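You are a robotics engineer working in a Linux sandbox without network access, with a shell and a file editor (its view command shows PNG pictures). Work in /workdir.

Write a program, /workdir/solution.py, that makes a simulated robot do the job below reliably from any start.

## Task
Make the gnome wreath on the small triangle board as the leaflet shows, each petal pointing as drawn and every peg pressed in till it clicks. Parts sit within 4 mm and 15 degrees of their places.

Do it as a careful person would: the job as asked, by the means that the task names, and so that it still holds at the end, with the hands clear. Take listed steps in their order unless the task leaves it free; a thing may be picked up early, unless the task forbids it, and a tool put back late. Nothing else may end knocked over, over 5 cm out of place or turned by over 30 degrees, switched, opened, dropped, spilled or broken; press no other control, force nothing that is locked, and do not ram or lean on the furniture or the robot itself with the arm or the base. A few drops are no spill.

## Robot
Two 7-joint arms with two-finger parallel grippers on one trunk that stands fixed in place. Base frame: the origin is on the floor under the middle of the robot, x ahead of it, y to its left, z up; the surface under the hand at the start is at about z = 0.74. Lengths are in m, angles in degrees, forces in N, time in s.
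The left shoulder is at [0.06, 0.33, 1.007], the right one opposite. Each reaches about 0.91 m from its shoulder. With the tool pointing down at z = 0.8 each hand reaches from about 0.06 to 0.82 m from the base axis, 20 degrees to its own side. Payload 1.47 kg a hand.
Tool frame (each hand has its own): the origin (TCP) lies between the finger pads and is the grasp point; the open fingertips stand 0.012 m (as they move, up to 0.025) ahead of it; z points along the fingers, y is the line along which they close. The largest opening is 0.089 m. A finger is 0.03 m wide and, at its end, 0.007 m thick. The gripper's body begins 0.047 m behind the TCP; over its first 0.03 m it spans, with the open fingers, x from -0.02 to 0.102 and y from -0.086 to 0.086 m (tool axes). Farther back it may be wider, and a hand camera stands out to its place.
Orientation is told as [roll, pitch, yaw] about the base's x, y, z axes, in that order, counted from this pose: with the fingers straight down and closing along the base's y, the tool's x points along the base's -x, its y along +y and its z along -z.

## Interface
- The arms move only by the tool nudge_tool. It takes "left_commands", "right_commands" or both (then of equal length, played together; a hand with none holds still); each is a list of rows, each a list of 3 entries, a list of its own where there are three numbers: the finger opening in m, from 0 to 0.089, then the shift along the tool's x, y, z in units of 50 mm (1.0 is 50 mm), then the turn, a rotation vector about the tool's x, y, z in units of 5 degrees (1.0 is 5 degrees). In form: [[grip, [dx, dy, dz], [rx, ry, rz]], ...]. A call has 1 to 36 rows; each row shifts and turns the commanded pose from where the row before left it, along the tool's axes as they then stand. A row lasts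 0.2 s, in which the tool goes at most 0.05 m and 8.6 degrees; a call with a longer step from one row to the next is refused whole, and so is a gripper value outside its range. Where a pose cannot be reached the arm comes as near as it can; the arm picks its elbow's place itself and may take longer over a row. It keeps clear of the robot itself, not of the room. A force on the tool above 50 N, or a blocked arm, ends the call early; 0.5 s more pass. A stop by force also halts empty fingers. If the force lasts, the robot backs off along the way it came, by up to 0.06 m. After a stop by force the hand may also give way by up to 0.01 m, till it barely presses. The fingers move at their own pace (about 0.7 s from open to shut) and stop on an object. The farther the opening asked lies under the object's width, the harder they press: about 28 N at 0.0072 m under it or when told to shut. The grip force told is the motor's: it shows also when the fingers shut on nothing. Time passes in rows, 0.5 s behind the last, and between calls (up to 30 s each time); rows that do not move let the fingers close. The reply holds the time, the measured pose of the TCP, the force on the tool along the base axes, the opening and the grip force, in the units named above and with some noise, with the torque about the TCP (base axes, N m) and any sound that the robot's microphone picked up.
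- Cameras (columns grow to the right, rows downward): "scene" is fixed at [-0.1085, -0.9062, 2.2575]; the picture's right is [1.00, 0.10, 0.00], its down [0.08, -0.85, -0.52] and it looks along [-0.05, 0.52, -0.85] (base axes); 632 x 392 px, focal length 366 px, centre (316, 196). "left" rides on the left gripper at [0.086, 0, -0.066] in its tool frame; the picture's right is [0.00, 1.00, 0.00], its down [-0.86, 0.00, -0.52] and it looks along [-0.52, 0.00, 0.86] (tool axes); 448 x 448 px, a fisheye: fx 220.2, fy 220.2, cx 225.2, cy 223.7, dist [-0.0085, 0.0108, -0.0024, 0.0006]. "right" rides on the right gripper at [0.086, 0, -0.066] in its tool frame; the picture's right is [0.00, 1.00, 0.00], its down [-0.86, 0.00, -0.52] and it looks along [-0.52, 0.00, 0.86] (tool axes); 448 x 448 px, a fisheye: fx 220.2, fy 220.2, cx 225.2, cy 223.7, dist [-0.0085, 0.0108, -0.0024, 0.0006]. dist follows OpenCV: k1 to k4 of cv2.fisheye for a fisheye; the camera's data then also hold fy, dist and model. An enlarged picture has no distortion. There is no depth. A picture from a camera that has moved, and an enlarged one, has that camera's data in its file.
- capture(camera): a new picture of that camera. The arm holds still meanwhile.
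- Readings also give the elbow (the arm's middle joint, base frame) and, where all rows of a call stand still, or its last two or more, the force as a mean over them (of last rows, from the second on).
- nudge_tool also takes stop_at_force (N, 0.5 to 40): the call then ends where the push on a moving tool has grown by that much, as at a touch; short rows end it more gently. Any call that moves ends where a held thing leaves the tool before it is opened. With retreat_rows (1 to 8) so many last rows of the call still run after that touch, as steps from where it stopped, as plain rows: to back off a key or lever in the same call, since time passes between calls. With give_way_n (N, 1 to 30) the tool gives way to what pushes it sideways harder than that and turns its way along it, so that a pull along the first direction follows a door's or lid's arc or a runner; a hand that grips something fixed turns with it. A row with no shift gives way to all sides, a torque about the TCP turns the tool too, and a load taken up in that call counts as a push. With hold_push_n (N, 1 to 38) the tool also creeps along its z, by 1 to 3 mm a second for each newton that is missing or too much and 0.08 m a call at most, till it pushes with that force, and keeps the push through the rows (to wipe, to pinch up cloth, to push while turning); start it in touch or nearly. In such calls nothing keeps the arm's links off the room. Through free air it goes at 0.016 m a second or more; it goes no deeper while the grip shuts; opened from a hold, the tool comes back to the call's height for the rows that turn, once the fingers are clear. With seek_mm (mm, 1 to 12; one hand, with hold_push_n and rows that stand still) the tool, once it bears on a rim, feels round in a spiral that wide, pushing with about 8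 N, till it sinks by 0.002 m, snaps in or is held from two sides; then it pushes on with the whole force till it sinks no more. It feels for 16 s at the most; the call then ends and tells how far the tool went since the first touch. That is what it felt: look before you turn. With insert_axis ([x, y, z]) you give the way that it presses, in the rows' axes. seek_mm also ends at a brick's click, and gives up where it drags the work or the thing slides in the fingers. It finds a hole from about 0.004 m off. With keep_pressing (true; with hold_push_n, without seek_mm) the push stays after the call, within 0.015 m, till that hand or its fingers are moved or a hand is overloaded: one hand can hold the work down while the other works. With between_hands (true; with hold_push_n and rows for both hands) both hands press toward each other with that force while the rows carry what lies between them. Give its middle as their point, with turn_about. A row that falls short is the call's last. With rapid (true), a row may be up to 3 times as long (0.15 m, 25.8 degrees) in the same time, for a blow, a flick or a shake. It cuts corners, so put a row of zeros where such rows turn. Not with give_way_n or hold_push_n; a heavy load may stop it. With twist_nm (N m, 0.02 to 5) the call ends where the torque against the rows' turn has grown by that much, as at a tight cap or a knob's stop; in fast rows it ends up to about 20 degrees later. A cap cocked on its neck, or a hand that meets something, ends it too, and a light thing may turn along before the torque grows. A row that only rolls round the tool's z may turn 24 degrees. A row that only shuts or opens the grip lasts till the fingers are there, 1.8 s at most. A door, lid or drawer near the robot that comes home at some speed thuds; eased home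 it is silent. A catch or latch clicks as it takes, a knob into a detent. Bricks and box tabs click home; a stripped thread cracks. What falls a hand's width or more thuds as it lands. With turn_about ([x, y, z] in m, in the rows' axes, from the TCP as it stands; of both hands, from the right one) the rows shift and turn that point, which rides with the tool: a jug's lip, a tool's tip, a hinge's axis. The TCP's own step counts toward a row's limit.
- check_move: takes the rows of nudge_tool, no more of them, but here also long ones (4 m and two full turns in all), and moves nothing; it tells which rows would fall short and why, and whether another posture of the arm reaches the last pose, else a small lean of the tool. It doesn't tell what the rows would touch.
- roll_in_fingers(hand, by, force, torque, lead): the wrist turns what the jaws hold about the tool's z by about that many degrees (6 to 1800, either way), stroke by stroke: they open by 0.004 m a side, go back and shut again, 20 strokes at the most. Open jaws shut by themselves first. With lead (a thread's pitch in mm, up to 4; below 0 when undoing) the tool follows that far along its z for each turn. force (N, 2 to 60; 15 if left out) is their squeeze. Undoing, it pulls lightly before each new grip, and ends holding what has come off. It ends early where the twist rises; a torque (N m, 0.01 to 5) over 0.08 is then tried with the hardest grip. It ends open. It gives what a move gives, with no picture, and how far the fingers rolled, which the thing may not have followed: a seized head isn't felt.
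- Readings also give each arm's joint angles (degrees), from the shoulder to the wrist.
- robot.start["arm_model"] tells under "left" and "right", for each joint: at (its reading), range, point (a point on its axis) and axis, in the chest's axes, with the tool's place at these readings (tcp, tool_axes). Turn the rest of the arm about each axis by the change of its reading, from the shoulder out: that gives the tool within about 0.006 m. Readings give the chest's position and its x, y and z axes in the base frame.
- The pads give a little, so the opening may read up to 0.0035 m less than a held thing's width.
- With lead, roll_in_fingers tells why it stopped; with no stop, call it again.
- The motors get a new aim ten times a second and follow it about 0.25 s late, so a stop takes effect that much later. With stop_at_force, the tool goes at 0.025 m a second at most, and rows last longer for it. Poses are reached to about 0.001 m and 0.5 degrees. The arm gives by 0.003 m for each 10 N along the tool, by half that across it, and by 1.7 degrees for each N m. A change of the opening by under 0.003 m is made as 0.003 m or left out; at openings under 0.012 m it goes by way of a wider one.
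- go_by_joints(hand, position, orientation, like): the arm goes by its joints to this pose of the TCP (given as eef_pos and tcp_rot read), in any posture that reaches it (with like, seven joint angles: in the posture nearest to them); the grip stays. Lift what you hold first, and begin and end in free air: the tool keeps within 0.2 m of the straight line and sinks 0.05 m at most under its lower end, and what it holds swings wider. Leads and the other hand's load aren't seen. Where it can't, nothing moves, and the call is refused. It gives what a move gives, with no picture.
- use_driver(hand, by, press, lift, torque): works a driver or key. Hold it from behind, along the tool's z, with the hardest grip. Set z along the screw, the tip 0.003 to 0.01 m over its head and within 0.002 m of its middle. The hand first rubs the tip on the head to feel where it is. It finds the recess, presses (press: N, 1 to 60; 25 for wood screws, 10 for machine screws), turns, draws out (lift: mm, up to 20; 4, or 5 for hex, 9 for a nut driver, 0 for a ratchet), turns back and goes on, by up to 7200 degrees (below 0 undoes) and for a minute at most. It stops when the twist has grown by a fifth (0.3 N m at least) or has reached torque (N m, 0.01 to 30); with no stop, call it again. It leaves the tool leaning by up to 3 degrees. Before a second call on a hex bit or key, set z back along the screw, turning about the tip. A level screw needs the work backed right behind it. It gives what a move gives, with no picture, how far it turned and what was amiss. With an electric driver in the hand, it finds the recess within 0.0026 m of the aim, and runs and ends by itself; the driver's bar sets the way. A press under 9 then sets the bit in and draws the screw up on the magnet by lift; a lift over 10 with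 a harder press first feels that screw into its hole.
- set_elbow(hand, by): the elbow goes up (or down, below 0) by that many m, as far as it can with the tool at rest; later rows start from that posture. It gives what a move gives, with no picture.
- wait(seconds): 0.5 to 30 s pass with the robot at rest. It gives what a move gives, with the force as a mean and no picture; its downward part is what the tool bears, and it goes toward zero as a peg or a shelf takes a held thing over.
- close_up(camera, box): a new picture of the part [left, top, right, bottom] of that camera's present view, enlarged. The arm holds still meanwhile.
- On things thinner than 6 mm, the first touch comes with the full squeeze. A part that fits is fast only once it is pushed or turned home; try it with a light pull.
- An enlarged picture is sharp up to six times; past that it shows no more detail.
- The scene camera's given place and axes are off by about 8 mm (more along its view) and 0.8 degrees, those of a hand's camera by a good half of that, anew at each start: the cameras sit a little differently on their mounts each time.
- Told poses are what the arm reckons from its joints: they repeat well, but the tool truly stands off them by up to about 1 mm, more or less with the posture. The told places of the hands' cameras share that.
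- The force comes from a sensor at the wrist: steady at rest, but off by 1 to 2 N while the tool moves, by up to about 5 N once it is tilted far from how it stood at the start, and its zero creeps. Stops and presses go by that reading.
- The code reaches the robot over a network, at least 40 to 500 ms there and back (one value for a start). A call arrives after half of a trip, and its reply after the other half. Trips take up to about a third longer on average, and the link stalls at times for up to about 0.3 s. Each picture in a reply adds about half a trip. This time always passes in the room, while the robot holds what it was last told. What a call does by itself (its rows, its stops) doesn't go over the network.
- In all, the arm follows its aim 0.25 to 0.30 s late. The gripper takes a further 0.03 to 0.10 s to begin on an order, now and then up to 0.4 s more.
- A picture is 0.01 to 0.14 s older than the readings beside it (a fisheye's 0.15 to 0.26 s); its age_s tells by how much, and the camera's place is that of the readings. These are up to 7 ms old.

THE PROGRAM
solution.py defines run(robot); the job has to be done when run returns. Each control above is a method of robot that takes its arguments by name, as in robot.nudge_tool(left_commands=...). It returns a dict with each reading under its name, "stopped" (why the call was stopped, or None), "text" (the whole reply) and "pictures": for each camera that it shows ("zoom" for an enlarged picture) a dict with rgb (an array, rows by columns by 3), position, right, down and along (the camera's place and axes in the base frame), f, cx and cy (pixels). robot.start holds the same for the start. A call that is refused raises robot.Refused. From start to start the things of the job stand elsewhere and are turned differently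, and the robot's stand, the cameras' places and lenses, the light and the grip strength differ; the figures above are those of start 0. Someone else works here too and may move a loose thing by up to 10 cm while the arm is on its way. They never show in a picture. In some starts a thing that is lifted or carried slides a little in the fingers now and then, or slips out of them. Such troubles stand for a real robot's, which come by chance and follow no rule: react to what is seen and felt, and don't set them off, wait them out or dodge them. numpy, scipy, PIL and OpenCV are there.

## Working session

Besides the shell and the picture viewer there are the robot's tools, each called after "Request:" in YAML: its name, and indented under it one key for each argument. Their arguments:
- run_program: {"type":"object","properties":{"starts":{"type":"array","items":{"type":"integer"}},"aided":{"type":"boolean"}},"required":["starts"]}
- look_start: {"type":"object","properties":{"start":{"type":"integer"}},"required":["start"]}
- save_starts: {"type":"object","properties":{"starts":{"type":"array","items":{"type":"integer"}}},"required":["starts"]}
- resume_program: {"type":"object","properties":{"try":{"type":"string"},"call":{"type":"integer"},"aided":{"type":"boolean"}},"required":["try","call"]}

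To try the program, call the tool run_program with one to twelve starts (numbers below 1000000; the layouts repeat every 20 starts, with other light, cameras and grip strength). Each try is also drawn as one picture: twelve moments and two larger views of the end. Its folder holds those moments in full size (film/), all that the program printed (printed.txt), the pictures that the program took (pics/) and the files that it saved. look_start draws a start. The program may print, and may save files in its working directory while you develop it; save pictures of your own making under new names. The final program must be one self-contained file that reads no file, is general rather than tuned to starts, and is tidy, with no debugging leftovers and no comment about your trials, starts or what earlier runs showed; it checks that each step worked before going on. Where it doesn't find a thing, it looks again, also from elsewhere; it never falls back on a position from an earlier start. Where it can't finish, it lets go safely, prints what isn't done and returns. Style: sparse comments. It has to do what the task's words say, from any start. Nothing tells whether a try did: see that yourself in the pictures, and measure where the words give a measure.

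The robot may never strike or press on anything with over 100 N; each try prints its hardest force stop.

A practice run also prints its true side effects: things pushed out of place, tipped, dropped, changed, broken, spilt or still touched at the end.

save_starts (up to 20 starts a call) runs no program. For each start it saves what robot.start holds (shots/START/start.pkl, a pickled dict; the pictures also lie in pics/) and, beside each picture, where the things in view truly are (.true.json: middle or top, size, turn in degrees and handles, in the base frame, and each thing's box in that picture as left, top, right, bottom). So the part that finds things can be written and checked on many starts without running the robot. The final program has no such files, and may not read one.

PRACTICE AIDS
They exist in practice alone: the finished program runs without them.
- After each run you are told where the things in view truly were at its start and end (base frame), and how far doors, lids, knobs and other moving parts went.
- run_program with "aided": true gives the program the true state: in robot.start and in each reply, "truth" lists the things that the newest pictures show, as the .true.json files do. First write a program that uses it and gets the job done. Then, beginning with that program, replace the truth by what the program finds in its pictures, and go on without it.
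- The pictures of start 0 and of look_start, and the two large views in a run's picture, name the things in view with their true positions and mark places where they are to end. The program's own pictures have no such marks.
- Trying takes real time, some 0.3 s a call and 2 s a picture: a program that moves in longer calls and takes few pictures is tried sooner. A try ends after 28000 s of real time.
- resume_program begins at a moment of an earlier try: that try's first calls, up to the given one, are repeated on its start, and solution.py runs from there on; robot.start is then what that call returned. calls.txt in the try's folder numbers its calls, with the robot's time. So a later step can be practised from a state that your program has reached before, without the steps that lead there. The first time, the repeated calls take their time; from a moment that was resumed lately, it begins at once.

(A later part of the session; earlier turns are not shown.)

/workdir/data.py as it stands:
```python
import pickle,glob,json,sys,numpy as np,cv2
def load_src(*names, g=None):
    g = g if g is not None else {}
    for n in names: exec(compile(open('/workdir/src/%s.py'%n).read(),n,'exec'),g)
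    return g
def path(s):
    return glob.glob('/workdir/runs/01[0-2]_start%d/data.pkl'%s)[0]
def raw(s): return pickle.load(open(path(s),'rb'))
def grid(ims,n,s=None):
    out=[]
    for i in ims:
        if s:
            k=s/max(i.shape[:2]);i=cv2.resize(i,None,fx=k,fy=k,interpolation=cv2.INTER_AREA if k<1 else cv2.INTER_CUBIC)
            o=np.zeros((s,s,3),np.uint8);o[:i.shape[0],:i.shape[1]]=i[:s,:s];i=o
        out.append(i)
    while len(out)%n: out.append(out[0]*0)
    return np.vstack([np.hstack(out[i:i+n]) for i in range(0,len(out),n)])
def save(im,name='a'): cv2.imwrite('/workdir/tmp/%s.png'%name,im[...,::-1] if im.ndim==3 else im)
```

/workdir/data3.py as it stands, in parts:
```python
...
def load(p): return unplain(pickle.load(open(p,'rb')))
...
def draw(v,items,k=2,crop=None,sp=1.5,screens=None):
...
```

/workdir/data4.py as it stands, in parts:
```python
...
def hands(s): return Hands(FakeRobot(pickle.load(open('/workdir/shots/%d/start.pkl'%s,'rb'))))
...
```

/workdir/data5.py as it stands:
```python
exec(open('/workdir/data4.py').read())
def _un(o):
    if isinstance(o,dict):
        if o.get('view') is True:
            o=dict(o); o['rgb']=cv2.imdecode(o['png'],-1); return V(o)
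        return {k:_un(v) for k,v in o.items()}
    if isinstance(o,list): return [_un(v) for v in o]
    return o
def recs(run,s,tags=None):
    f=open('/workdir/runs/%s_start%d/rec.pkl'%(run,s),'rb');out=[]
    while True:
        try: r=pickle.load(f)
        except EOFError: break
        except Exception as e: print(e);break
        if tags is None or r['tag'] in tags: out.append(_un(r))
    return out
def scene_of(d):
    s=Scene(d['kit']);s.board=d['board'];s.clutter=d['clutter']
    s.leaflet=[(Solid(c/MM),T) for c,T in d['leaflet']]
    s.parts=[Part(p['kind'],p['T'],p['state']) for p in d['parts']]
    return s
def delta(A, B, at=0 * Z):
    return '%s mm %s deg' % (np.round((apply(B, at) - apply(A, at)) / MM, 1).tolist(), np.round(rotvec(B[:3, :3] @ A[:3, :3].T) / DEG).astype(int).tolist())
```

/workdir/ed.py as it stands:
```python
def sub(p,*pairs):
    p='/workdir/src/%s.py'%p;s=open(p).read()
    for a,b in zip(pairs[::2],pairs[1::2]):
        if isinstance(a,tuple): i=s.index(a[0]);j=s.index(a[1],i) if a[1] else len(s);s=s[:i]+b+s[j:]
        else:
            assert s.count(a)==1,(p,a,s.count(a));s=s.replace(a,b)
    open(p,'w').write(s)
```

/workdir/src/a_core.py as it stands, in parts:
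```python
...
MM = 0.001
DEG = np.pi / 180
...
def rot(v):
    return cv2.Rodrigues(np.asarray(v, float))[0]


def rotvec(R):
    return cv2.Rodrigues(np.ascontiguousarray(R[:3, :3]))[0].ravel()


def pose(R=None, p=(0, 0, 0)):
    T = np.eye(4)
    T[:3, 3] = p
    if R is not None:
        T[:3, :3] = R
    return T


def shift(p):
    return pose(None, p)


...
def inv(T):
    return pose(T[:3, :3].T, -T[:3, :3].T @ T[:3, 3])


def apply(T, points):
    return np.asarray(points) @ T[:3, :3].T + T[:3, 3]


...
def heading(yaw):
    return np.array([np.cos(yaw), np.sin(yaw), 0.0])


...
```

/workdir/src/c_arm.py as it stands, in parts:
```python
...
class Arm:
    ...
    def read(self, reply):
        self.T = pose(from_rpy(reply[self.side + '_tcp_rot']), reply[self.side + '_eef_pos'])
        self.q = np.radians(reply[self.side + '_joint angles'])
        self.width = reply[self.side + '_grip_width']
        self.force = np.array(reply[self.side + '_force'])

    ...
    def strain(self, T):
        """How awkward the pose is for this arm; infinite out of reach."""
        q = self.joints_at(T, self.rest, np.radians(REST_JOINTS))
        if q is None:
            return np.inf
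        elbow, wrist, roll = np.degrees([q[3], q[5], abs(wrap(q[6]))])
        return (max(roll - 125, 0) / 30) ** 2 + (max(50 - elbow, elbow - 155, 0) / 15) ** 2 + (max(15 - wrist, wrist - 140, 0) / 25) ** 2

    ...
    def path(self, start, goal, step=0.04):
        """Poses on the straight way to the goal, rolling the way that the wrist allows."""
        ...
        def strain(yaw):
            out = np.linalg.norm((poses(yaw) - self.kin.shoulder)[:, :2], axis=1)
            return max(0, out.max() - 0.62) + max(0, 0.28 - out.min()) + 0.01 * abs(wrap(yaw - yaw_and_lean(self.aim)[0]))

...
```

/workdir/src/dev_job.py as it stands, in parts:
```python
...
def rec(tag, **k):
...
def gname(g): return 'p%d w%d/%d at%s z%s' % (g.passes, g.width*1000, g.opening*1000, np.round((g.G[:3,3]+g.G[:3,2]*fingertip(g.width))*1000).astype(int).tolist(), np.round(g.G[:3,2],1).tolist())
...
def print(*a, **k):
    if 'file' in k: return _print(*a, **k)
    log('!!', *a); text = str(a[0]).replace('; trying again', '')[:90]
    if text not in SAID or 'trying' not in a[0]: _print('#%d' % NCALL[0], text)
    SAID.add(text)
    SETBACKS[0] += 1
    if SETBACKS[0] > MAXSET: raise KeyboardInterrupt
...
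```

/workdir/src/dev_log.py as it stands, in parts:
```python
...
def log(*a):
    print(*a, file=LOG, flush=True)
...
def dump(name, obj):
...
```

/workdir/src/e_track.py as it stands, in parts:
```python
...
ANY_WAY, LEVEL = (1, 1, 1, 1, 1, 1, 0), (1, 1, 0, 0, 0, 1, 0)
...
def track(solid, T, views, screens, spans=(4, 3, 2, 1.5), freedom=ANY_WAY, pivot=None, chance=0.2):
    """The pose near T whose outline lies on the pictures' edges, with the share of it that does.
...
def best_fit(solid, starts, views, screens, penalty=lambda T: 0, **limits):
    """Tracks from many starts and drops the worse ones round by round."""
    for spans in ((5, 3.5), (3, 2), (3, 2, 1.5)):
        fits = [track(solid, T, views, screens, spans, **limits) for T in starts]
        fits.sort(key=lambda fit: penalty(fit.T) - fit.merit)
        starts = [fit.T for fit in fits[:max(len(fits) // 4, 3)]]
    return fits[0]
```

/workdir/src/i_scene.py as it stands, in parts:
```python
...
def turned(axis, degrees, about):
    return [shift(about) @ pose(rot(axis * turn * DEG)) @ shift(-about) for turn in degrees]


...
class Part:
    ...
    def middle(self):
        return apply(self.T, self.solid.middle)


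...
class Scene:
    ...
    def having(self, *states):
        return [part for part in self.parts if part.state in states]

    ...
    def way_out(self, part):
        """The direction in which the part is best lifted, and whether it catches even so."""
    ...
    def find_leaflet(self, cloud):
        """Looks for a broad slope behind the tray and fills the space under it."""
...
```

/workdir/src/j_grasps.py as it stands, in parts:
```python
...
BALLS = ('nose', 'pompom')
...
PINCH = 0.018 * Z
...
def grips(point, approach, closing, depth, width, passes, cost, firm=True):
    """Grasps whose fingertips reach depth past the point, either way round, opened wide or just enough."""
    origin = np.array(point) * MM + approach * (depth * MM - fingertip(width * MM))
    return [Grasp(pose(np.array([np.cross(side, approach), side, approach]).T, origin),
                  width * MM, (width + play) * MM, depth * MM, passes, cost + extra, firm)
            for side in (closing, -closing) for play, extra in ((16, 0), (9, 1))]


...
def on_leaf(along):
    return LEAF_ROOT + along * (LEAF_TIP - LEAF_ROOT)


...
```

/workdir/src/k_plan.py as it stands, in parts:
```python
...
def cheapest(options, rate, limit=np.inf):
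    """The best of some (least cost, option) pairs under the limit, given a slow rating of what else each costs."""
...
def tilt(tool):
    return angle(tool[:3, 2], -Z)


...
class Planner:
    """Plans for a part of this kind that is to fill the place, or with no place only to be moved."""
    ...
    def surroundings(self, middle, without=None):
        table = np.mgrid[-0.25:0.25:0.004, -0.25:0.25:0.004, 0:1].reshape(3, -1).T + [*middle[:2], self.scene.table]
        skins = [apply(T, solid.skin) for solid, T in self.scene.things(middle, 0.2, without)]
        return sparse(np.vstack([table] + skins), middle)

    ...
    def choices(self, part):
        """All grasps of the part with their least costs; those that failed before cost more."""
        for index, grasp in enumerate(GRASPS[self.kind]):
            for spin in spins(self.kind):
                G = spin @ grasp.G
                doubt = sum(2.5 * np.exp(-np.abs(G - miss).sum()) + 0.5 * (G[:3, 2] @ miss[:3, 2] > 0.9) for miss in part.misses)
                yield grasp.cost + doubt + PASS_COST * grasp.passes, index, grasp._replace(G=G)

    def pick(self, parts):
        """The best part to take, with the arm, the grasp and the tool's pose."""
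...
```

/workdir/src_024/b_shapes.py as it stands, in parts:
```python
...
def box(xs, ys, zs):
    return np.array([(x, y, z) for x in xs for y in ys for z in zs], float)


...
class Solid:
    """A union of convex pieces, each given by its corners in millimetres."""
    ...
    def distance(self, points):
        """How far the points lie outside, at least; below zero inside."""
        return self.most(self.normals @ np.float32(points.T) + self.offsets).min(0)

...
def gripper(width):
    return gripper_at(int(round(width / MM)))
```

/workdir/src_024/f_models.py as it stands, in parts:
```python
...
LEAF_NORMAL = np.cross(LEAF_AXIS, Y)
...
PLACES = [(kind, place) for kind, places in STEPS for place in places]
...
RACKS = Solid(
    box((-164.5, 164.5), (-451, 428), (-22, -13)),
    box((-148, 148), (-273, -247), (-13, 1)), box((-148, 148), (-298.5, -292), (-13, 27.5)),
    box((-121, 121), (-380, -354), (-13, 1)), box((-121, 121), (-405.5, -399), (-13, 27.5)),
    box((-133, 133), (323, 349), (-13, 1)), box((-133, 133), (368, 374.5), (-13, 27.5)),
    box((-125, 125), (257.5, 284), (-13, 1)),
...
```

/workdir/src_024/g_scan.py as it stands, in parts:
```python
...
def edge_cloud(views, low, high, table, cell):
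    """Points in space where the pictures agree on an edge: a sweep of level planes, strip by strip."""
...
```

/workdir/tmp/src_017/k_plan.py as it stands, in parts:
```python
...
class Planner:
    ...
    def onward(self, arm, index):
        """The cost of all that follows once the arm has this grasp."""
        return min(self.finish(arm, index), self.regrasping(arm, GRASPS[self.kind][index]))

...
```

```bash
cd /workdir && cp -r src src_028 && cat data4.py t32.py t34.py t38.py t36.py t37.py; ls runs | tail -40 | tr '\n' ' '; df -h /workdir | tail -1
```

```text
from data import *
import time
exec(open('/workdir/data3.py').read().replace("'i_scene',","'i_scene','j_grasps','k_plan',"))
class FakeRobot:
    def __init__(s,start): s.start=start
def hands(s): return Hands(FakeRobot(pickle.load(open('/workdir/shots/%d/start.pkl'%s,'rb'))))
def gname(g): return 'p%d w%d/%d at%s z%s'%(g.passes,g.width*1000,g.opening*1000,np.round((g.G[:3,3]+g.G[:3,2]*fingertip(g.width))*1000).astype(int).tolist(),np.round(g.G[:3,2],1).tolist())
exec(open('data5.py').read())
H=hands(18)
R=recs('024',38,['last'])
ims=[]
for c in (514,558,574,663):
    r=min(R,key=lambda r:abs(r['call']-c));sc=scene_of(r['scene'])
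    part=min(sc.parts,key=lambda p:np.abs(p.T-r['part']['T']).sum());part.examined=True
    pl=Planner(H,sc,part.kind);pts=pl.surroundings(part.middle,part);out=[]
    for cost,index,g in pl.choices(part):
        for sk,ex in SKEWS:
            for back in (0,3,6):
                tool=part.T@g.G@sk@shift(-back*MM*Z)
                if tilt(tool)>62*DEG: continue
                d=np.minimum(*[gripper(x).distance(apply(inv(tool),pts)) for x in (g.width,g.opening)])/MM
                k=d.argmin()
                out.append((back,-d[k],gname(g),int(tilt(tool)/DEG),ex,(apply(inv(tool),pts[k])/MM).round().tolist(),round((pts[k][2]-sc.table)/MM)))
    print(c,'foot',(part.T[:3,3]-sc.table*Z).round(3),'stem',part.T[:3,2].round(2),'Y',part.T[:3,1].round(2))
    for back in (0,3,6):
        for o in sorted([o for o in out if o[0]==back])[:3]: print('  ',o[0],'%.1f'%-o[1],*o[2:])
    ims.append(draw(r['views'][0],[(part.solid,part.T),(RACKS,sc.kit,(255,0,0)),(*sc.leaflet[0],(0,0,255))],1))
cv2.imwrite('tmp/a.png',grid(ims,4,380)[...,::-1])
exec(open('data5.py').read())
import re,sys
H=hands(18);seen=set()
for d in sorted(glob.glob('runs/024_start*')+glob.glob('runs/019_start*'))[int(sys.argv[1])::2]:
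    run,s=re.match(r'runs/(\d+)_start(\d+)',d).groups();s=int(s)
    f=open(d+'/rec.pkl','rb')
    r=pickle.load(f);sc=scene_of(r['scene']);line=[]
    for part in sc.having('loose'):
        part.examined=True;t=time.time()
        place=[p for k,p in PLACES if k==part.kind][0]
        pl=Planner(H,sc,part.kind,place);cost,ch=pl.pick([part])
        if ch is None: line.append(part.kind[:3]+' NONE');continue
        sk=angle(ch[3][:3,2],(part.T@ch[2].G)[:3,2])/DEG;bk=np.linalg.norm(apply(ch[3],PINCH)-apply(part.T@ch[2].G,PINCH))/MM
        line.append('%s %.0f p%dw%d%s%s%s'%(part.kind[:3],cost-pl.rank(part,[part]),ch[2].passes,ch[2].width*1000,' s%d'%round(sk) if sk>1 else '',' b%d'%bk if bk>1 else '',' (%ds)'%(time.time()-t) if time.time()-t>5 else ''))
    print(run,s,' | '.join(line),flush=True)
exec(open('data5.py').read())
import re
for d in sorted(glob.glob('runs/028_start*')+glob.glob('runs/024_start*')+glob.glob('runs/019_start*'),key=lambda d:int(d.split('start')[1])%20):
    try: r=pickle.load(open(d+'/rec.pkl','rb'))
    except Exception: continue
    sc=r['scene']
    if not sc['leaflet']: print(d,'none');continue
    c,T=sc['leaflet'][0];U=inv(sc['kit'])@T
    foot=c[:,0].min()+.004;top=c[c[:,2].argmax()]
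    ends=apply(U,[[foot,c[:,1].min()+.005,0],[foot,c[:,1].max()-.005,0]])
    print(int(d.split('start')[1])%20,d[5:],'yaw %.0f'%(rotvec(U)[2]/DEG),'slope %.0f'%(np.arctan2(.24,top[0]-foot)/DEG),'w %.0f'%((np.ptp(c[:,1])-.01)/MM),(ends[:,:2]/MM).round().astype(int).tolist())
exec(open('data5.py').read())
import sys
# usage: run start tag:call[:n] ...   draws views with all parts
run,s=sys.argv[1],int(sys.argv[2]);want=[a.split(':') for a in sys.argv[3:]]
f=open('runs/%s_start%d/rec.pkl'%(run,s),'rb');ims=[]
while True:
    try: r=pickle.load(f)
    except Exception: break
    for w in want:
        if r['tag']==w[0] and r['call']==int(w[1]):
            r=_un(r)
            if r['tag']=='inspect':
                ims+=[draw(v,[(SOLIDS[r['kind']],r['fit'])],1) for v in r['views']];break
            sc=scene_of(r['scene']);items=[(p.solid,p.T,(0,255,0) if p.state=='loose' else (0,160,255)) for p in sc.parts if p.state not in('held','dropped')]
            vs=r['views'] if len(w)<3 else [r['views'][int(k)] for k in w[2].split(',')]
            ims+=[draw(v,items,1,sp=3) for v in vs];break
n=min(len(ims),int(__import__('os').environ.get('N',5)))
cv2.imwrite('tmp/a.png',grid(ims,n,min(1500//n,450))[...,::-1])
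exec(open('data5.py').read())
import sys
# run start call kind : redo a look_for, printing every candidate
run,s,c=sys.argv[1],int(sys.argv[2]),int(sys.argv[3])
f=open('runs/%s_start%d/rec.pkl'%(run,s),'rb')
while True:
    r=pickle.load(f)
    if r['tag'] in('lookfor','examine') and r['call']==c: break
r=_un(r);sc=scene_of(r['scene']);views=r['views'];spot=r['spot'] if 'spot' in r else apply(r['part']['T'],SOLIDS[r['part']['kind']].middle)
sc.parts=[p for p in sc.parts if not(p.state=='loose' and np.linalg.norm(p.middle-spot)<.12)]
_r=Scene.refit;fits=[]
def refit(self,kind,starts,vs,without=None):
    fit,sure=_r(self,kind,starts,vs,without);so=SOLIDS[kind];th=self.things(apply(fit.T,so.middle),.12)
    P=apply(fit.T,so.skin[::3])
    print(kind,apply(fit.T,so.middle).round(3),'stem %d'%(angle(fit.T[:3,2],Z)/DEG),'n%d sc %.2f tr %.2f merit %.1f col %.2f'%(len(vs),fit.score,fit.trace,fit.merit,colour_share(kind,fit.T,vs,th)),'overlap %.1f table %.1f'%(self.overlap(so,fit.T,th)/MM,(self.table-P[:,2].min())/MM),[round(float(-o.distance(apply(inv(U),P)).min()/MM),1) for o,U in th[:3]],sure)
    fits.append((so,fit.T,(0,255,0) if sure else (255,0,255)));return fit,sure
Scene.refit=refit
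sc.search(views,spot,.11*np.ones(2))
items=fits+[(RACKS,sc.kit,(255,0,0))]+[(*l,(0,0,255)) for l in sc.leaflet]
cv2.imwrite('tmp/a.png',grid([draw(v,items,1,sp=2.5) for v in views],5,300)[...,::-1])
019_start24 019_start25 019_start27 019_start31 019_start35 023_start21 023_start24 023_start26 023_start28 023_start29 023_start30 023_start32 023_start33 023_start37 023_start38 023_start39 023_start40 024_start21 024_start24 024_start26 024_start28 024_start29 024_start30 024_start32 024_start33 024_start38 024_start39 025_start39 026_start39 027_start39 028_start27 028_start38 028_start41 028_start42 028_start44 028_start49 028_start53 028_start55 028_start57 028_start58 /dev/vda        252G  8.5G   73G  11% /
```

```bash
cd /workdir && cat > /tmp/e1.py <<'EOF'
import sys; sys.path.insert(0,'/workdir')
from ed import sub
sub('j_grasps',
("# Tilts of a grasp","def grips("),
'''# Tilts of a grasp that the closing fingers take out again, shallower reaches and sidesteps, with their costs.
SKEWS = list(zip(turned(X, (0, -16, 16, -32, 32), PINCH), (0, 1.2, 1.2, 4, 4)))
SHORTFALLS = [(0, 0), (3.5 * MM, 2), (7 * MM, 5)]
SIDESTEPS = [(0, 0), (-9 * MM, 2.5), (9 * MM, 2.5)]


def variants(part, grasp):
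    """Tool poses that give much the same grasp of the part, with their costs."""
    loose = part.state == 'loose'
    skews = SKEWS[:1 if part.kind in BALLS else 5 if loose else 3]
    shortfalls = [(back, cost) for back, cost in SHORTFALLS[:3 if loose else 1] if back <= grasp.depth]
    sidesteps = SIDESTEPS[:3 if loose and part.kind not in BALLS and grasp.passes else 1]
    return [(part.T @ grasp.G @ skew @ shift([aside, 0, -back]), first + second + third)
            for (skew, first), (back, second), (aside, third) in product(skews, shortfalls, sidesteps)]


''',
"Z, heading(turn * DEG), 0, 6, 1, 7)","Z, heading(turn * DEG), 0, 8, 1, 7)",
("    for turn in range(-30, 211, 20):","    return found\n\n\ndef ball"),
'''    for turn in range(-30, 211, 20):
        for along, depth, cost in ((0.55, 10, 0), (0.55, 4, 1.5), (0.4, 9, 1), (0.68, 8, 0.7)):
            found += grips(on_leaf(along), rot(LEAF_NORMAL * turn * DEG) @ Y, LEAF_NORMAL, depth, 8, 1,
                           cost + 2 * (abs(turn - 90) > 100))
''',
"for play, extra in ((16, 0), (9, 1))]","for play, extra in ((17, 0), (10, 1))]")
sub('a_core',"from functools import cached_property, lru_cache\n","from functools import cached_property, lru_cache\nfrom itertools import product\n")
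sub('k_plan',
"def crowding(tool, widths, points, least=-2.5):","def crowding(tool, widths, points, least):",
("    def pick(self, parts):","    def free_spot"),
'''    def pick(self, parts):
        """The best part to take, with the arm, the grasp and the tool's pose."""
        options, around = [], {}
        for part in parts:
            rank = self.rank(part, parts)
            for cost, index, grasp in self.choices(part):
                options += [(rank + cost + extra + (tilt(tool) / (35 * DEG)) ** 2, (part, index, grasp, tool))
                            for tool, extra in variants(part, grasp) if tilt(tool) < 62 * DEG
                            and apply(tool, gripper(grasp.opening).corners)[:, 2].min() > self.scene.table - 2 * MM]

        def rate(option, limit):
            part, index, grasp, tool = option
            if part not in around:
                way, catches = self.scene.way_out(part)
                around[part] = self.surroundings(part.middle, part), 5.0 * catches + 2 * (way[2] < 1)
            points, cost = around[part]
            cost += crowding(tool, (grasp.opening, 0.7 * grasp.width), points, least=-1.5)
            if cost >= limit:
                return cost, None
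            hand = gripper(grasp.opening)
            cost += 0.6 * min(hand.distance(apply(inv(tool) @ part.T, part.solid.skin)).min() / MM, 0) ** 2
            cost += min(0.02 * (hand.distance(apply(inv(tool), self.scene.clutter)) < 0).sum(), 3)
            extra, arm = self.best_arm(part, index, tool, limit - cost)
            return cost + extra, (part, arm, grasp, tool)

        return cheapest(options, rate)

    def best_arm(self, part, index, tool, limit):
        def across_body(arm):
            far = max(-arm.sign * part.middle[1], -arm.sign * (tool[1, 3] - 0.2 * tool[1, 2]), 0)
            return far * (5 + 30 * far)

        def rate(arm, limit):
            cost = max(arm.strain(tool), arm.strain(tool @ shift(-0.07 * Z)))
            return cost + (self.onward(arm, index) if cost < limit else 0), arm

        return cheapest([(across_body(arm), arm) for arm in self.hands], rate, limit)

''')
sub('k_plan',"""        if least + extra < best[0]:
            best = least + extra, choice""","""        if least + extra < best[0] - 1e-6:
            best = least + extra, choice""")
EOF
python3 /tmp/e1.py; cat data3.py | head -20; cat > t42.py <<'EOF'
exec(open('data5.py').read())
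H=hands(18)
def rec_at(run,s,call,tags=('examine','lookfor','last')):
    f=open('/workdir/runs/%s_start%d/rec.pkl'%(run,s),'rb');best=None
    while True:
        try: r=pickle.load(f)
        except Exception: break
        if r['tag'] in tags and (best is None or abs(r['call']-call)<abs(best['call']-call)): best=r
    return _un(best)
ims=[]
for s,c,at in ((27,444,[.548,-.365]),(42,544,[.601,.336]),(57,360,[.577,-.232])):
    r=rec_at('028',s,c);sc=scene_of(r['scene'])
    part=min(sc.having('loose'),key=lambda p:np.linalg.norm(p.middle[:2]-at));part.examined=True
    t=time.time();place=[p for k,p in PLACES if k==part.kind][0]
    pl=Planner(H,sc,part.kind,place);cost,ch=pl.pick([part])
    print(s,r['tag'],r['call'],part.middle.round(3),'stem',part.T[:3,2].round(2),'%.1fs'%(time.time()-t))
    items=[(part.solid,part.T),(RACKS,sc.kit,(255,0,0))]
    if ch:
        _,arm,g,tool=ch;print('  %.1f'%(cost-pl.rank(part,[part])),arm.side,gname(g),delta(np.eye(4),inv(part.T@g.G)@tool,PINCH),'tilt %d'%(tilt(tool)/DEG),'gap %.1f'%(min(gripper(w).distance(apply(inv(tool),pl.surroundings(part.middle,part))).min() for w in (g.opening,.7*g.width))/MM))
        items.append((Solid(*[p/MM for p in gripper(g.opening).pieces[:2]+gripper(g.opening).pieces[3:5]]),tool,(0,0,255)))
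    ims+=[draw(v,items,1) for v in r['views'][::2]]
cv2.imwrite('tmp/a.png',grid(ims,3,330)[...,::-1])
EOF
export OMP_NUM_THREADS=1 OPENBLAS_NUM_THREADS=1; timeout 500 python3 t42.py
```

```text
from data import *
import time
load_src('a_core','b_shapes','c_arm','d_camera','e_track','f_models','g_scan','h_setup','i_scene',g=globals())
S3=[1,2,4,9,10,13,15,18,19]
def V(d): return View(d,d['side'],d['tool'],d['mount'],d['hands'],d['cast'])
def unplain(o):
    if isinstance(o,dict): return V(o) if o.get('view') is True else {k:unplain(v) for k,v in o.items()}
    if isinstance(o,list): return [unplain(v) for v in o]
    return o
def load(p): return unplain(pickle.load(open(p,'rb')))
def d3(s): return load('/workdir/runs/015_start%d/data.pkl'%s)
def show(P,lo,hi,tab,cell=.001):
    n=np.ceil((hi-lo)/cell).astype(int)+2;im=np.zeros((n[1],n[0],3),np.uint8)
    col=cv2.applyColorMap(np.clip((P[:,2]-tab)/.085*235+20,0,255).astype(np.uint8)[None],cv2.COLORMAP_TURBO)[0,:,::-1]
    u=((P[:,:2]-lo)/cell+.5).astype(int)
    for a in(0,1):
        for b in(0,1): im[u[:,1]+a,u[:,0]+b]=col
    return im
def draw(v,items,k=2,crop=None,sp=1.5,screens=None):
    im=cv2.resize(np.clip(255*(v.rgb/255.)**0.8,0,255).astype(np.uint8),None,fx=k,fy=k,interpolation=cv2.INTER_CUBIC)
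27 examine 444 [ 0.548 -0.365  0.762] stem [ 0.17 -0.16 -0.97] 1.9s
  34.6 right p1 w8/25 at[0, 0, -2] z[0.0, 0.0, 1.0] [9.0, -0.0, -0.0] mm [0, 0, 0] deg tilt 13 gap -1.0
42 examine 544 [0.601 0.336 0.762] stem [-0.02  0.28 -0.96] 0.9s
  13.7 left p1 w8/25 at[0, 0, -2] z[0.0, 0.0, 1.0] [9.0, -0.0, 0.0] mm [0, 0, 0] deg tilt 16 gap 4.2
57 examine 360 [ 0.577 -0.232  0.772] stem [ 0.02 -0.99 -0.16] 2.6s
  14.5 right p1 w8/25 at[58, -8, 38] z[-0.2, -1.0, -0.1] [9.0, 0.0, 0.0] mm [0, 0, 0] deg tilt 14 gap 1.5
```

View /workdir/tmp/a.png

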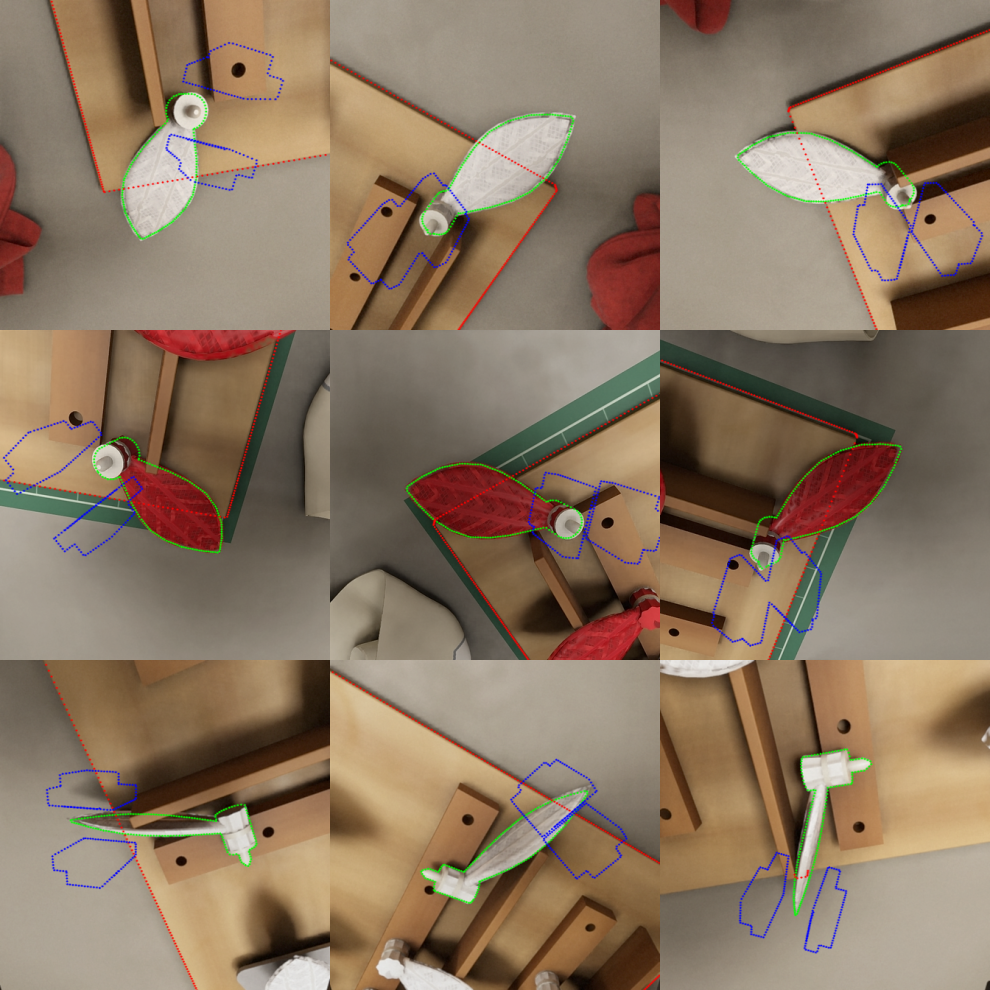

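```bash
cd /workdir && cat > t43.py <<'EOF'
import glob,re,collections,sys
st=collections.defaultdict(lambda:[0,0,collections.Counter()])
for d in sum([glob.glob('runs/%s_start*'%r) for r in sys.argv[1:]],[]):
    try: L=[l.strip() for l in open(d+'/log.txt') if not l.startswith('   #')]
    except Exception: continue
    for i,l in enumerate(L):
        m=re.match(r'(PICK|HANDOVER) (?:(\w+ petal|\w+) (\w+) \[.*?\] )?(?:from )?\w+ (p\d w\d+)',l)
        if not m: continue
        key=(m[1][:4],(m[2] or '').split()[-1] if m[2] else '',m[3] or '',m[4])
        nxt=[x for x in L[i+1:i+4] if not x.startswith('LAST')][:1]
        ok=nxt and not nxt[0].startswith('!!')
        st[key][0]+=bool(ok);st[key][1]+=1
        if not ok and nxt: st[key][2][re.sub(r'the (left|right|white|red) |; trying again|!! ','',nxt[0])[:28]]+=1
for k in sorted(st): print(*k,'%d/%d'%tuple(st[k][:2]),dict(st[k][2]))
EOF
python3 t43.py 019 024 028
```

```text
HAND   p0 w14 1/1 {}
HAND   p0 w17 61/108 {'nudge_tool was refused (row ': 18, 'petal slipped out': 2, 'go_by_joints was refused (it': 23, "the fingers didn't close on ": 4}
HAND   p0 w25 7/7 {}
HAND   p0 w31 11/18 {"the fingers didn't close on ": 6, 'Giving up: too many tries at': 1}
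HAND   p1 w11 25/48 {'go_by_joints was refused (it': 23}
HAND   p1 w31 3/5 {"the fingers didn't close on ": 2}
HAND   p1 w35 9/9 {}
HAND   p2 w17 1/1 {}
PICK brim loose p0 w31 1/1 {}
PICK brim loose p1 w31 3/3 {}
PICK brim loose p1 w35 5/5 {}
PICK brim racked p0 w31 18/18 {}
PICK nose loose p0 w41 4/4 {}
PICK nose loose p1 w41 4/4 {}
PICK nose racked p0 w41 14/15 {'go_by_joints was refused (it': 1}
PICK petal loose p0 w17 18/23 {'hand met something on its wa': 3, "petal isn't where it was": 2}
PICK petal loose p0 w25 3/4 {'petal slipped out': 1}
PICK petal loose p1 w11 50/66 {"hand didn't get where it was": 1, "petal isn't where it was": 2, "the fingers didn't close on ": 4, 'petal slipped out': 2, 'petal is caught on something': 6, 'hand met something on its wa': 1}
PICK petal loose p1 w43 1/11 {'petal slipped out': 2, "the fingers didn't close on ": 8}
PICK petal loose p1 w6 2/5 {"the fingers didn't close on ": 3}
PICK petal loose p2 w17 22/25 {'petal slipped out': 1, "the fingers didn't close on ": 2}
PICK petal racked p0 w17 175/180 {'petal slipped out': 4, "petal isn't where it was": 1}
PICK petal racked p0 w25 23/23 {}
PICK pompom loose p0 w38 6/6 {}
PICK pompom racked p0 w38 9/9 {}
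PICK snowflake loose p0 w14 3/5 {"the fingers didn't close on ": 2}
PICK snowflake loose p1 w44 1/1 {}
PICK snowflake racked p0 w14 4/5 {'the snowflake slipped out': 1}
```

```bash
cd /workdir && grep -l "p1 w6" runs/0{19,24,28}_start*/log.txt; for f in $(grep -l "PICK.*p1 w6" runs/0{19,24,28}_start*/log.txt); do echo $f; grep -A12 "PICK.*p1 w6" $f | grep -v " pic " | sed -e 's/q \[[^]]*\]//' -e 's/, /,/g' | grep -E "PICK|LAST|!!|'\} \[|w 0.00|w 0.01" | cut -c1-170 | head -24; done
```

```text
runs/019_start27/log.txt
runs/028_start27/log.txt
runs/028_start57/log.txt
runs/019_start27/log.txt
PICK white petal loose [ 0.535 -0.237  0.77 ] right p1 w6/22 at[0,0,-2] z[0.0,0.0,1.0] tilt 40 skew 16
LAST 0.74 [-0.8,1.1,-0.0] mm [0,0,1] deg
   #234 418.6 nudge r 3  [0.5847,-0.2586,0.7793] [-40.2,3.5,-142.0] F [-2.2,-3.3,4.3] w 0.0103  e 1.1731    2.9s
   #235 420.4 nudge r 6 {'stop_at_force': 12} [0.5843,-0.259,0.8039] [-40.2,3.5,-142.1] F [-3.2,-3.2,1.7] w 0.0043  e 1.184    4.5s
   #236 422.2 nudge r 6 {'stop_at_force': 12} [0.5848,-0.2594,0.8287] [-40.1,3.4,-142.0] F [-3.4,-3.7,1.8] w 0.0041  e 1.1938    3.7s
   #237 424.0 nudge r 6  [0.5844,-0.2589,0.8793] [-40.1,3.4,-142.0] F [-3.3,-3.8,1.8] w 0.0041  e 1.21    1.9s
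   #238 426.9 nudge r 11  [0.4207,0.0004,0.9705] [-54.7,3.9,-177.1] F [-2.2,-3.2,2.2] w 0.0041  e 1.3039    3.2s
runs/028_start27/log.txt
PICK white petal loose [ 0.535 -0.237  0.77 ] right p1 w6/22 at[0,0,-2] z[0.0,0.0,1.0] tilt 40 skew 16
LAST 0.63 [-1.3,0.5,-0.0] mm [0,0,-1] deg
   #175 320.9 nudge r 3  [0.5835,-0.2607,0.7788] [40.2,-3.4,35.0] F [-2.8,-2.6,4.3] w 0.0108  e 1.1821    3.7s
   #176 322.7 nudge r 6 {'stop_at_force': 12} [0.5835,-0.2613,0.8039] [40.0,-3.4,35.1] F [-3.0,-3.6,1.6] w 0.0043  e 1.1931    6.0s
   #177 324.5 nudge r 6 {'stop_at_force': 12} [0.5826,-0.261,0.8286] [40.0,-3.4,35.1] F [-3.0,-3.5,1.7] w 0.0043  e 1.2029    2.6s
   #178 326.4 nudge r 6  [0.5834,-0.2608,0.8787] [40.0,-3.4,35.1] F [-2.8,-3.7,1.8] w 0.0043  e 1.2179    2.4s
   #179 332.1 nudge r 25  [0.4496,0.1168,0.9194] [-54.8,4.2,-176.9] F [-2.4,-2.9,2.3] w 0.0043  e 1.276    9.1s
runs/028_start57/log.txt
PICK white petal loose [0.469 0.55  0.777] left p1 w6/22 at[0,0,-2] z[0.0,0.0,1.0] tilt 34 skew 0
LAST 0.38 [0.2,0.5,-0.0] mm [0,0,0] deg
!! the fingers didn't close on the white petal as meant; trying again
PICK white petal loose [0.469 0.55  0.776] left p1 w6/22 at[0,0,-2] z[0.0,0.0,1.0] tilt 29 skew 16
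LAST 0.43 [-2.1,-1.1,-0.0] mm [0,0,2] deg
!! the fingers didn't close on the white petal as meant; trying again
PICK white petal loose [0.469 0.55  0.776] left p1 w6/22 at[0,0,-2] z[0.0,0.0,1.0] tilt 35 skew 0
LAST 0.32 [1.5,1.5,0.0] mm [0,0,-2] deg
!! the fingers didn't close on the white petal as meant; trying again
```

```bash
cd /workdir && cat > /tmp/e2.py <<'EOF'
import sys; sys.path.insert(0,'/workdir')
from ed import sub
sub('j_grasps',"for turn in range(0, 180, 45) for grasp in grips((0, 0, -1.5), Z, heading(turn * DEG), 0, 8, 1, 7)]","for turn in range(0, 180, 30) for grasp in grips((0, 0, -5), Z, heading(turn * DEG), 3.5, 8, 1, 7)]")
EOF
python3 /tmp/e2.py; cat > t44.py <<'EOF'
exec(open('data5.py').read())
import sys,re
# cache the survey clouds
for d in sorted(glob.glob('runs/028_start*')+glob.glob('runs/024_start*')+glob.glob('runs/019_start*'))[int(sys.argv[1])::2]:
    out='tmp/cloud_%s.pkl'%d[5:]
    try: r=_un(pickle.load(open(d+'/rec.pkl','rb')))
    except Exception: continue
    sc=scene_of(r['scene']);middle=apply(sc.kit,[.07,0,0]);span=np.array([.29,.56])
    cloud=edge_cloud(r['views'],middle[:2]-span,middle[:2]+span,sc.table,1.25*MM)
    pickle.dump(cloud[cloud[:,2]>sc.table+2.5*MM],open(out,'wb'))
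EOF
export OMP_NUM_THREADS=1 OPENBLAS_NUM_THREADS=1; (timeout 560 python3 t44.py 0 & timeout 560 python3 t44.py 1; wait); ls tmp/cloud_* | wc -l
```

```text
27
```

```bash
cd /workdir && cat > t45.py <<'EOF'
exec(open('data5.py').read())
import sys,re
SL=60*DEG
PLATE=Solid(np.vstack([box([0,1],(-210,210),[0]),box(297*np.cos(SL)+np.array([0,1]),(-210,210),[297*np.sin(SL)])]))
def find(sc,cloud):
    behind = cloud[(apply(inv(sc.kit), cloud)[:, 0] > 0.18) & (cloud[:, 2] > sc.table + 0.012)] - sc.table * Z
    best=0,None
    for yaw in np.arange(-45,46)*DEG:
        p=behind@rot(Z*yaw)
        counts=np.histogram2d(p[:,0]-p[:,2]/np.tan(SL),p[:,1],[np.arange(0,1.2,.002),np.arange(-1,1,.005)])[0]
        counts=ndimage.uniform_filter(counts,(4,85))*340
        if counts.max()>best[0]:
            i,j=ndimage.center_of_mass(counts>.98*counts.max())
            best=counts.max(),rot(Z*yaw),i,j
    n,R,i,j=best
    return n,pose(R,R@[.002*i,.005*j-1+.0025,0]+sc.table*Z)
ims=[]
for f in sorted(glob.glob('tmp/cloud_*'),key=lambda f:int(f.split('start')[1][:-4])%20):
    d='runs/'+f[10:-4];r=_un(pickle.load(open(d+'/rec.pkl','rb')));sc=scene_of(r['scene']);cloud=pickle.load(open(f,'rb'))
    t=time.time();n,T=find(sc,cloud);t=time.time()-t
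    U=inv(sc.kit)@T
    fits=[track(PLATE,T@shift(y*Y),r['views'],[],(8,5,3,2),LEVEL) for y in (-.03,-.015,0,.015,.03)]
    fit=max(fits,key=lambda f:f.merit)
    print(int(d.split('start')[1])%20,d[5:],int(n),(U[:2,3]/MM).round(),'yaw %.0f'%(rotvec(U)[2]/DEG),'trk %.2f'%fit.score,delta(T,fit.T),'%.1fs'%t,flush=True)
EOF
export OMP_NUM_THREADS=1 OPENBLAS_NUM_THREADS=1; timeout 560 python3 t45.py
```

```text
0 019_start20 771 [233. -98.] yaw 6 trk 0.38 [3.4, 5.8, -0.0] mm [0, 0, -1] deg 0.1s
1 024_start21 787 [238. -19.] yaw -13 trk 0.35 [4.1, 1.0, -0.0] mm [0, 0, 0] deg 0.1s
1 028_start41 664 [239. -19.] yaw -13 trk 0.38 [3.1, 0.7, -0.0] mm [0, 0, 0] deg 0.1s
2 028_start42 978 [198.  35.] yaw 4 trk 0.42 [4.7, -0.7, -0.0] mm [0, 0, 0] deg 0.1s
2 019_start22 1084 [199.  34.] yaw 4 trk 0.38 [4.4, -0.0, -0.0] mm [0, 0, 0] deg 0.1s
3 019_start23 979 [205.  38.] yaw -1 trk 0.42 [4.4, -1.7, -0.0] mm [0, 0, 0] deg 0.1s
4 024_start24 1213 [242. -30.] yaw -0 trk 0.45 [4.5, 1.8, -0.0] mm [0, 0, 0] deg 0.1s
4 028_start44 905 [242. -29.] yaw -0 trk 0.43 [3.6, 0.9, -0.0] mm [0, 0, 0] deg 0.1s
5 019_start25 1110 [204.  27.] yaw 5 trk 0.37 [5.1, -1.9, -0.0] mm [0, 0, 0] deg 0.1s
6 024_start26 721 [240. -13.] yaw -13 trk 0.37 [6.8, 17.3, 0.0] mm [0, 0, 0] deg 0.1s
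7 028_start27 1100 [213. -31.] yaw -2 trk 0.38 [5.0, 1.2, -0.0] mm [0, 0, 0] deg 0.1s
7 019_start27 1137 [214. -31.] yaw -2 trk 0.40 [3.1, 1.2, -0.0] mm [0, 0, 0] deg 0.1s
8 024_start28 1046 [ 212. -102.] yaw 2 trk 0.42 [4.3, 20.7, -0.0] mm [0, 0, 0] deg 0.1s
9 028_start49 829 [226. -77.] yaw 11 trk 0.41 [5.5, -8.5, -0.0] mm [0, 0, 0] deg 0.1s
9 024_start29 1030 [225. -75.] yaw 11 trk 0.38 [7.3, -10.7, -0.0] mm [0, 0, 0] deg 0.1s
10 024_start30 1052 [198. -96.] yaw 0 trk 0.37 [3.6, 19.5, -0.0] mm [0, 0, 0] deg 0.1s
11 019_start31 1255 [185.  20.] yaw -0 trk 0.38 [4.5, -1.4, -0.0] mm [0, 0, 0] deg 0.1s
12 024_start32 1000 [211. -81.] yaw 7 trk 0.42 [3.8, -0.8, -0.0] mm [0, 0, 0] deg 0.1s
13 028_start53 699 [228. -16.] yaw -1 trk 0.34 [4.8, 0.3, -0.0] mm [0, 0, 0] deg 0.1s
13 024_start33 819 [230. -16.] yaw -1 trk 0.38 [3.8, 0.1, -0.0] mm [0, 0, 0] deg 0.1s
15 019_start35 1129 [224. -35.] yaw 3 trk 0.43 [3.6, 1.5, -0.0] mm [0, 0, -1] deg 0.1s
15 028_start55 877 [223. -35.] yaw 3 trk 0.39 [4.2, 0.6, -0.0] mm [0, 0, -1] deg 0.1s
17 028_start57 1011 [217.  89.] yaw -1 trk 0.42 [3.0, 1.8, 0.0] mm [0, 0, 0] deg 0.1s
18 024_start38 1065 [ 194. -106.] yaw -3 trk 0.38 [4.4, 23.8, -0.0] mm [0, 0, -1] deg 0.1s
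18 028_start38 1135 [ 193. -108.] yaw -3 trk 0.36 [6.0, 26.3, -0.0] mm [0, 0, 0] deg 0.1s
18 028_start58 1169 [ 191. -122.] yaw -3 trk 0.24 [7.2, 31.9, -0.0] mm [0, 0, 0] deg 0.1s
19 024_start39 1080 [220.  -8.] yaw -7 trk 0.37 [5.0, -1.9, -0.0] mm [0, 0, 0] deg 0.1s
```

```bash
cd /workdir && cat > /tmp/e3.py <<'EOF'
import sys; sys.path.insert(0,'/workdir')
from ed import sub
sub('f_models',"# The least share of its outline",
'''# The leaflet leans back from its foot; the hands keep out of all the room under it.
LEAFLET_SLOPE = 60 * DEG
LEAFLET = Solid(np.vstack([box((0, 1), (-210, 210), [0]), box((148, 149), (-210, 210), [257])]))
LEAFLET_ROOM = Solid(np.vstack([box((-8, 400), (-214, 214), [0]), box([141], (-214, 214), [258])]))

# The least share of its outline''')
sub('i_scene',("    def find_leaflet","    def unexplained"),
'''    def find_leaflet(self, cloud, views):
        """Looks for the leaflet's print on a slope behind the tray, and then for its sides."""
        behind = cloud[(apply(inv(self.kit), cloud)[:, 0] > 0.18) & (cloud[:, 2] > self.table + 0.012)] - self.table * Z
        feet, sides = np.arange(0, 1.2, 0.002), np.arange(-1, 1, 0.005)
        most, T = 100, None
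        for yaw in np.arange(-45, 46) * DEG:
            x, y, z = (behind @ rot(Z * yaw)).T
            counts = np.histogram2d(x - z / np.tan(LEAFLET_SLOPE), y, (feet, sides))[0]
            counts = 4 * 85 * ndimage.uniform_filter(counts, (4, 85))
            if counts.max() > most:
                i, j = np.round(ndimage.center_of_mass(counts > 0.98 * counts.max())).astype(int)
                most, T = counts.max(), pose(rot(Z * yaw)) @ shift([feet[i], sides[j], self.table])
        if T is not None:
            starts = [T @ shift([4 * MM, y, 0]) for y in np.arange(-0.06, 0.061, 0.008)]
            self.leaflet = [(LEAFLET_ROOM, best_fit(LEAFLET, starts, views, [], freedom=LEVEL).T)]

''',"self.find_leaflet(cloud)","self.find_leaflet(cloud, views)")
EOF
python3 /tmp/e3.py; cat > t45.py <<'EOF'
exec(open('data5.py').read())
ims=[]
for f in sorted(glob.glob('tmp/cloud_*'),key=lambda f:int(f.split('start')[1][:-4])%20):
    d='runs/'+f[10:-4];r=_un(pickle.load(open(d+'/rec.pkl','rb')));sc=scene_of(r['scene']);cloud=pickle.load(open(f,'rb'))
    t=time.time();sc.find_leaflet(cloud,r['views']);t=time.time()-t
    U=inv(sc.kit)@sc.leaflet[0][1]
    print(int(d.split('start')[1])%20,(U[:2,3]/MM).round().astype(int).tolist(),'%.0f'%(rotvec(U)[2]/DEG),end=' | ',flush=True)
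print(t)
EOF
export OMP_NUM_THREADS=1 OPENBLAS_NUM_THREADS=1; timeout 560 python3 t45.py; cat t40.py t41.py
```

```text
0 [236, -92] 6 | 1 [242, -18] -13 | 1 [242, -18] -13 | 2 [204, 32] 4 | 2 [203, 34] 4 | 3 [209, 36] -1 | 4 [247, -28] -0 | 4 [246, -28] -0 | 5 [209, 25] 5 | 6 [247, 6] -13 | 7 [218, -30] -2 | 7 [217, -29] -2 | 8 [216, -81] 2 | 9 [232, -85] 11 | 9 [232, -82] 11 | 10 [202, -77] 0 | 11 [190, 19] 0 | 12 [215, -82] 7 | 13 [234, -16] -1 | 13 [234, -16] -1 | 15 [228, -33] 2 | 15 [228, -35] 2 | 17 [220, 91] -1 | 18 [198, -82] -4 | 18 [199, -82] -3 | 18 [198, -83] -4 | 19 [226, -11] -7 | 2.2325685024261475
exec(open('data5.py').read())
import re,sys
rows=[];ins=[]
for d in sorted(glob.glob('runs/028_start*')+glob.glob('runs/024_start*')+glob.glob('runs/019_start*'))[int(sys.argv[1])::2]:
    f=open(d+'/rec.pkl','rb');seen=[]
    while True:
        try: r=pickle.load(f)
        except Exception: break
        if r['tag']=='inspect':
            r=_un(r);so=SOLIDS[r['kind']];share=1 if r['kind']=='snowflake' else np.clip((r['width']-2*MM)/r['grasp']['width'],.58,1)
            so=so.squashed(inv(r['fit']),share)
            ins.append((r['kind'],d[5:],r['call'],[round(float(track(so,r['fit'],[v],[],(2,1.5),(.02,.02,.02,.005,.005,.005,.5)).score),2) for v in r['views']]))
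        if r['tag'] in('examine','lookfor'):
            sc=scene_of(r['scene'])
            for p in sc.having('loose'):
                c=r['spot'] if 'spot' in r else apply(r['part']['T'],p.solid.middle)
                if np.linalg.norm((p.middle-c)[:2])>.12 or any(np.abs(p.T-T).max()<1e-3 for T in seen): continue
                seen.append(p.T);P=apply(p.T,p.solid.skin)
                ds=[o.solid.distance(apply(inv(o.T),P)) for o in sc.parts if o is not p and o.state not in('held','dropped') and np.linalg.norm(o.middle-p.middle)<.15]
                if not ds: continue
                dm=np.min(ds,0)/MM
                if dm.min()<3:
                    vs=from_above(_un(r['views']),p.middle);fit=track(p.solid,p.T,vs,sc.things(p.middle,.12,p),(1.5,))
                    rows.append((round(float((dm<2).mean()),2),round(float((dm<0).mean()),2),round(float(fit.score),2),round(float(fit.trace),2),d[5:],r['tag'],r['call'],p.kind,p.middle.round(3).tolist()))
pickle.dump((rows,ins),open('tmp/t40_%s.pkl'%sys.argv[1],'wb'))
exec(open('data5.py').read())
import re,sys
rows=[]
for d in sorted(glob.glob('runs/028_start*')+glob.glob('runs/024_start*')+glob.glob('runs/019_start*'))[int(sys.argv[1])::2]:
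    f=open(d+'/rec.pkl','rb')
    while True:
        try: r=pickle.load(f)
        except Exception: break
        if r['tag']=='examine':
            sc=scene_of(r['scene']);ps=[p for p in sc.parts if np.abs(p.T-r['part']['T']).max()<1e-6]
            if not ps: continue
            p=ps[0];vs=_un(r['views']);th=sc.things(p.middle,.12,p);fit=track(p.solid,p.T,vs,th,(1.5,))
            kit=track(RACKS,sc.kit,vs,[(q.solid,q.T) for q in sc.parts if q.state not in('held','dropped')]+[(BOARD,sc.board)]+sc.leaflet,(8,5,3,2),LEVEL)
            rows.append((p.kind,round(float(fit.score),2),round(float(fit.trace),2),d[5:].replace('start',''),r['call'],p.middle.round(2).tolist(),round(float(kit.score),2),round(max(float(kit.merit),-99)),(apply(kit.T@inv(sc.kit),p.middle)-p.middle)[:2]/MM,rotvec(kit.T@inv(sc.kit))[2]/DEG))
pickle.dump(rows,open('tmp/t41_%s.pkl'%sys.argv[1],'wb'))
```

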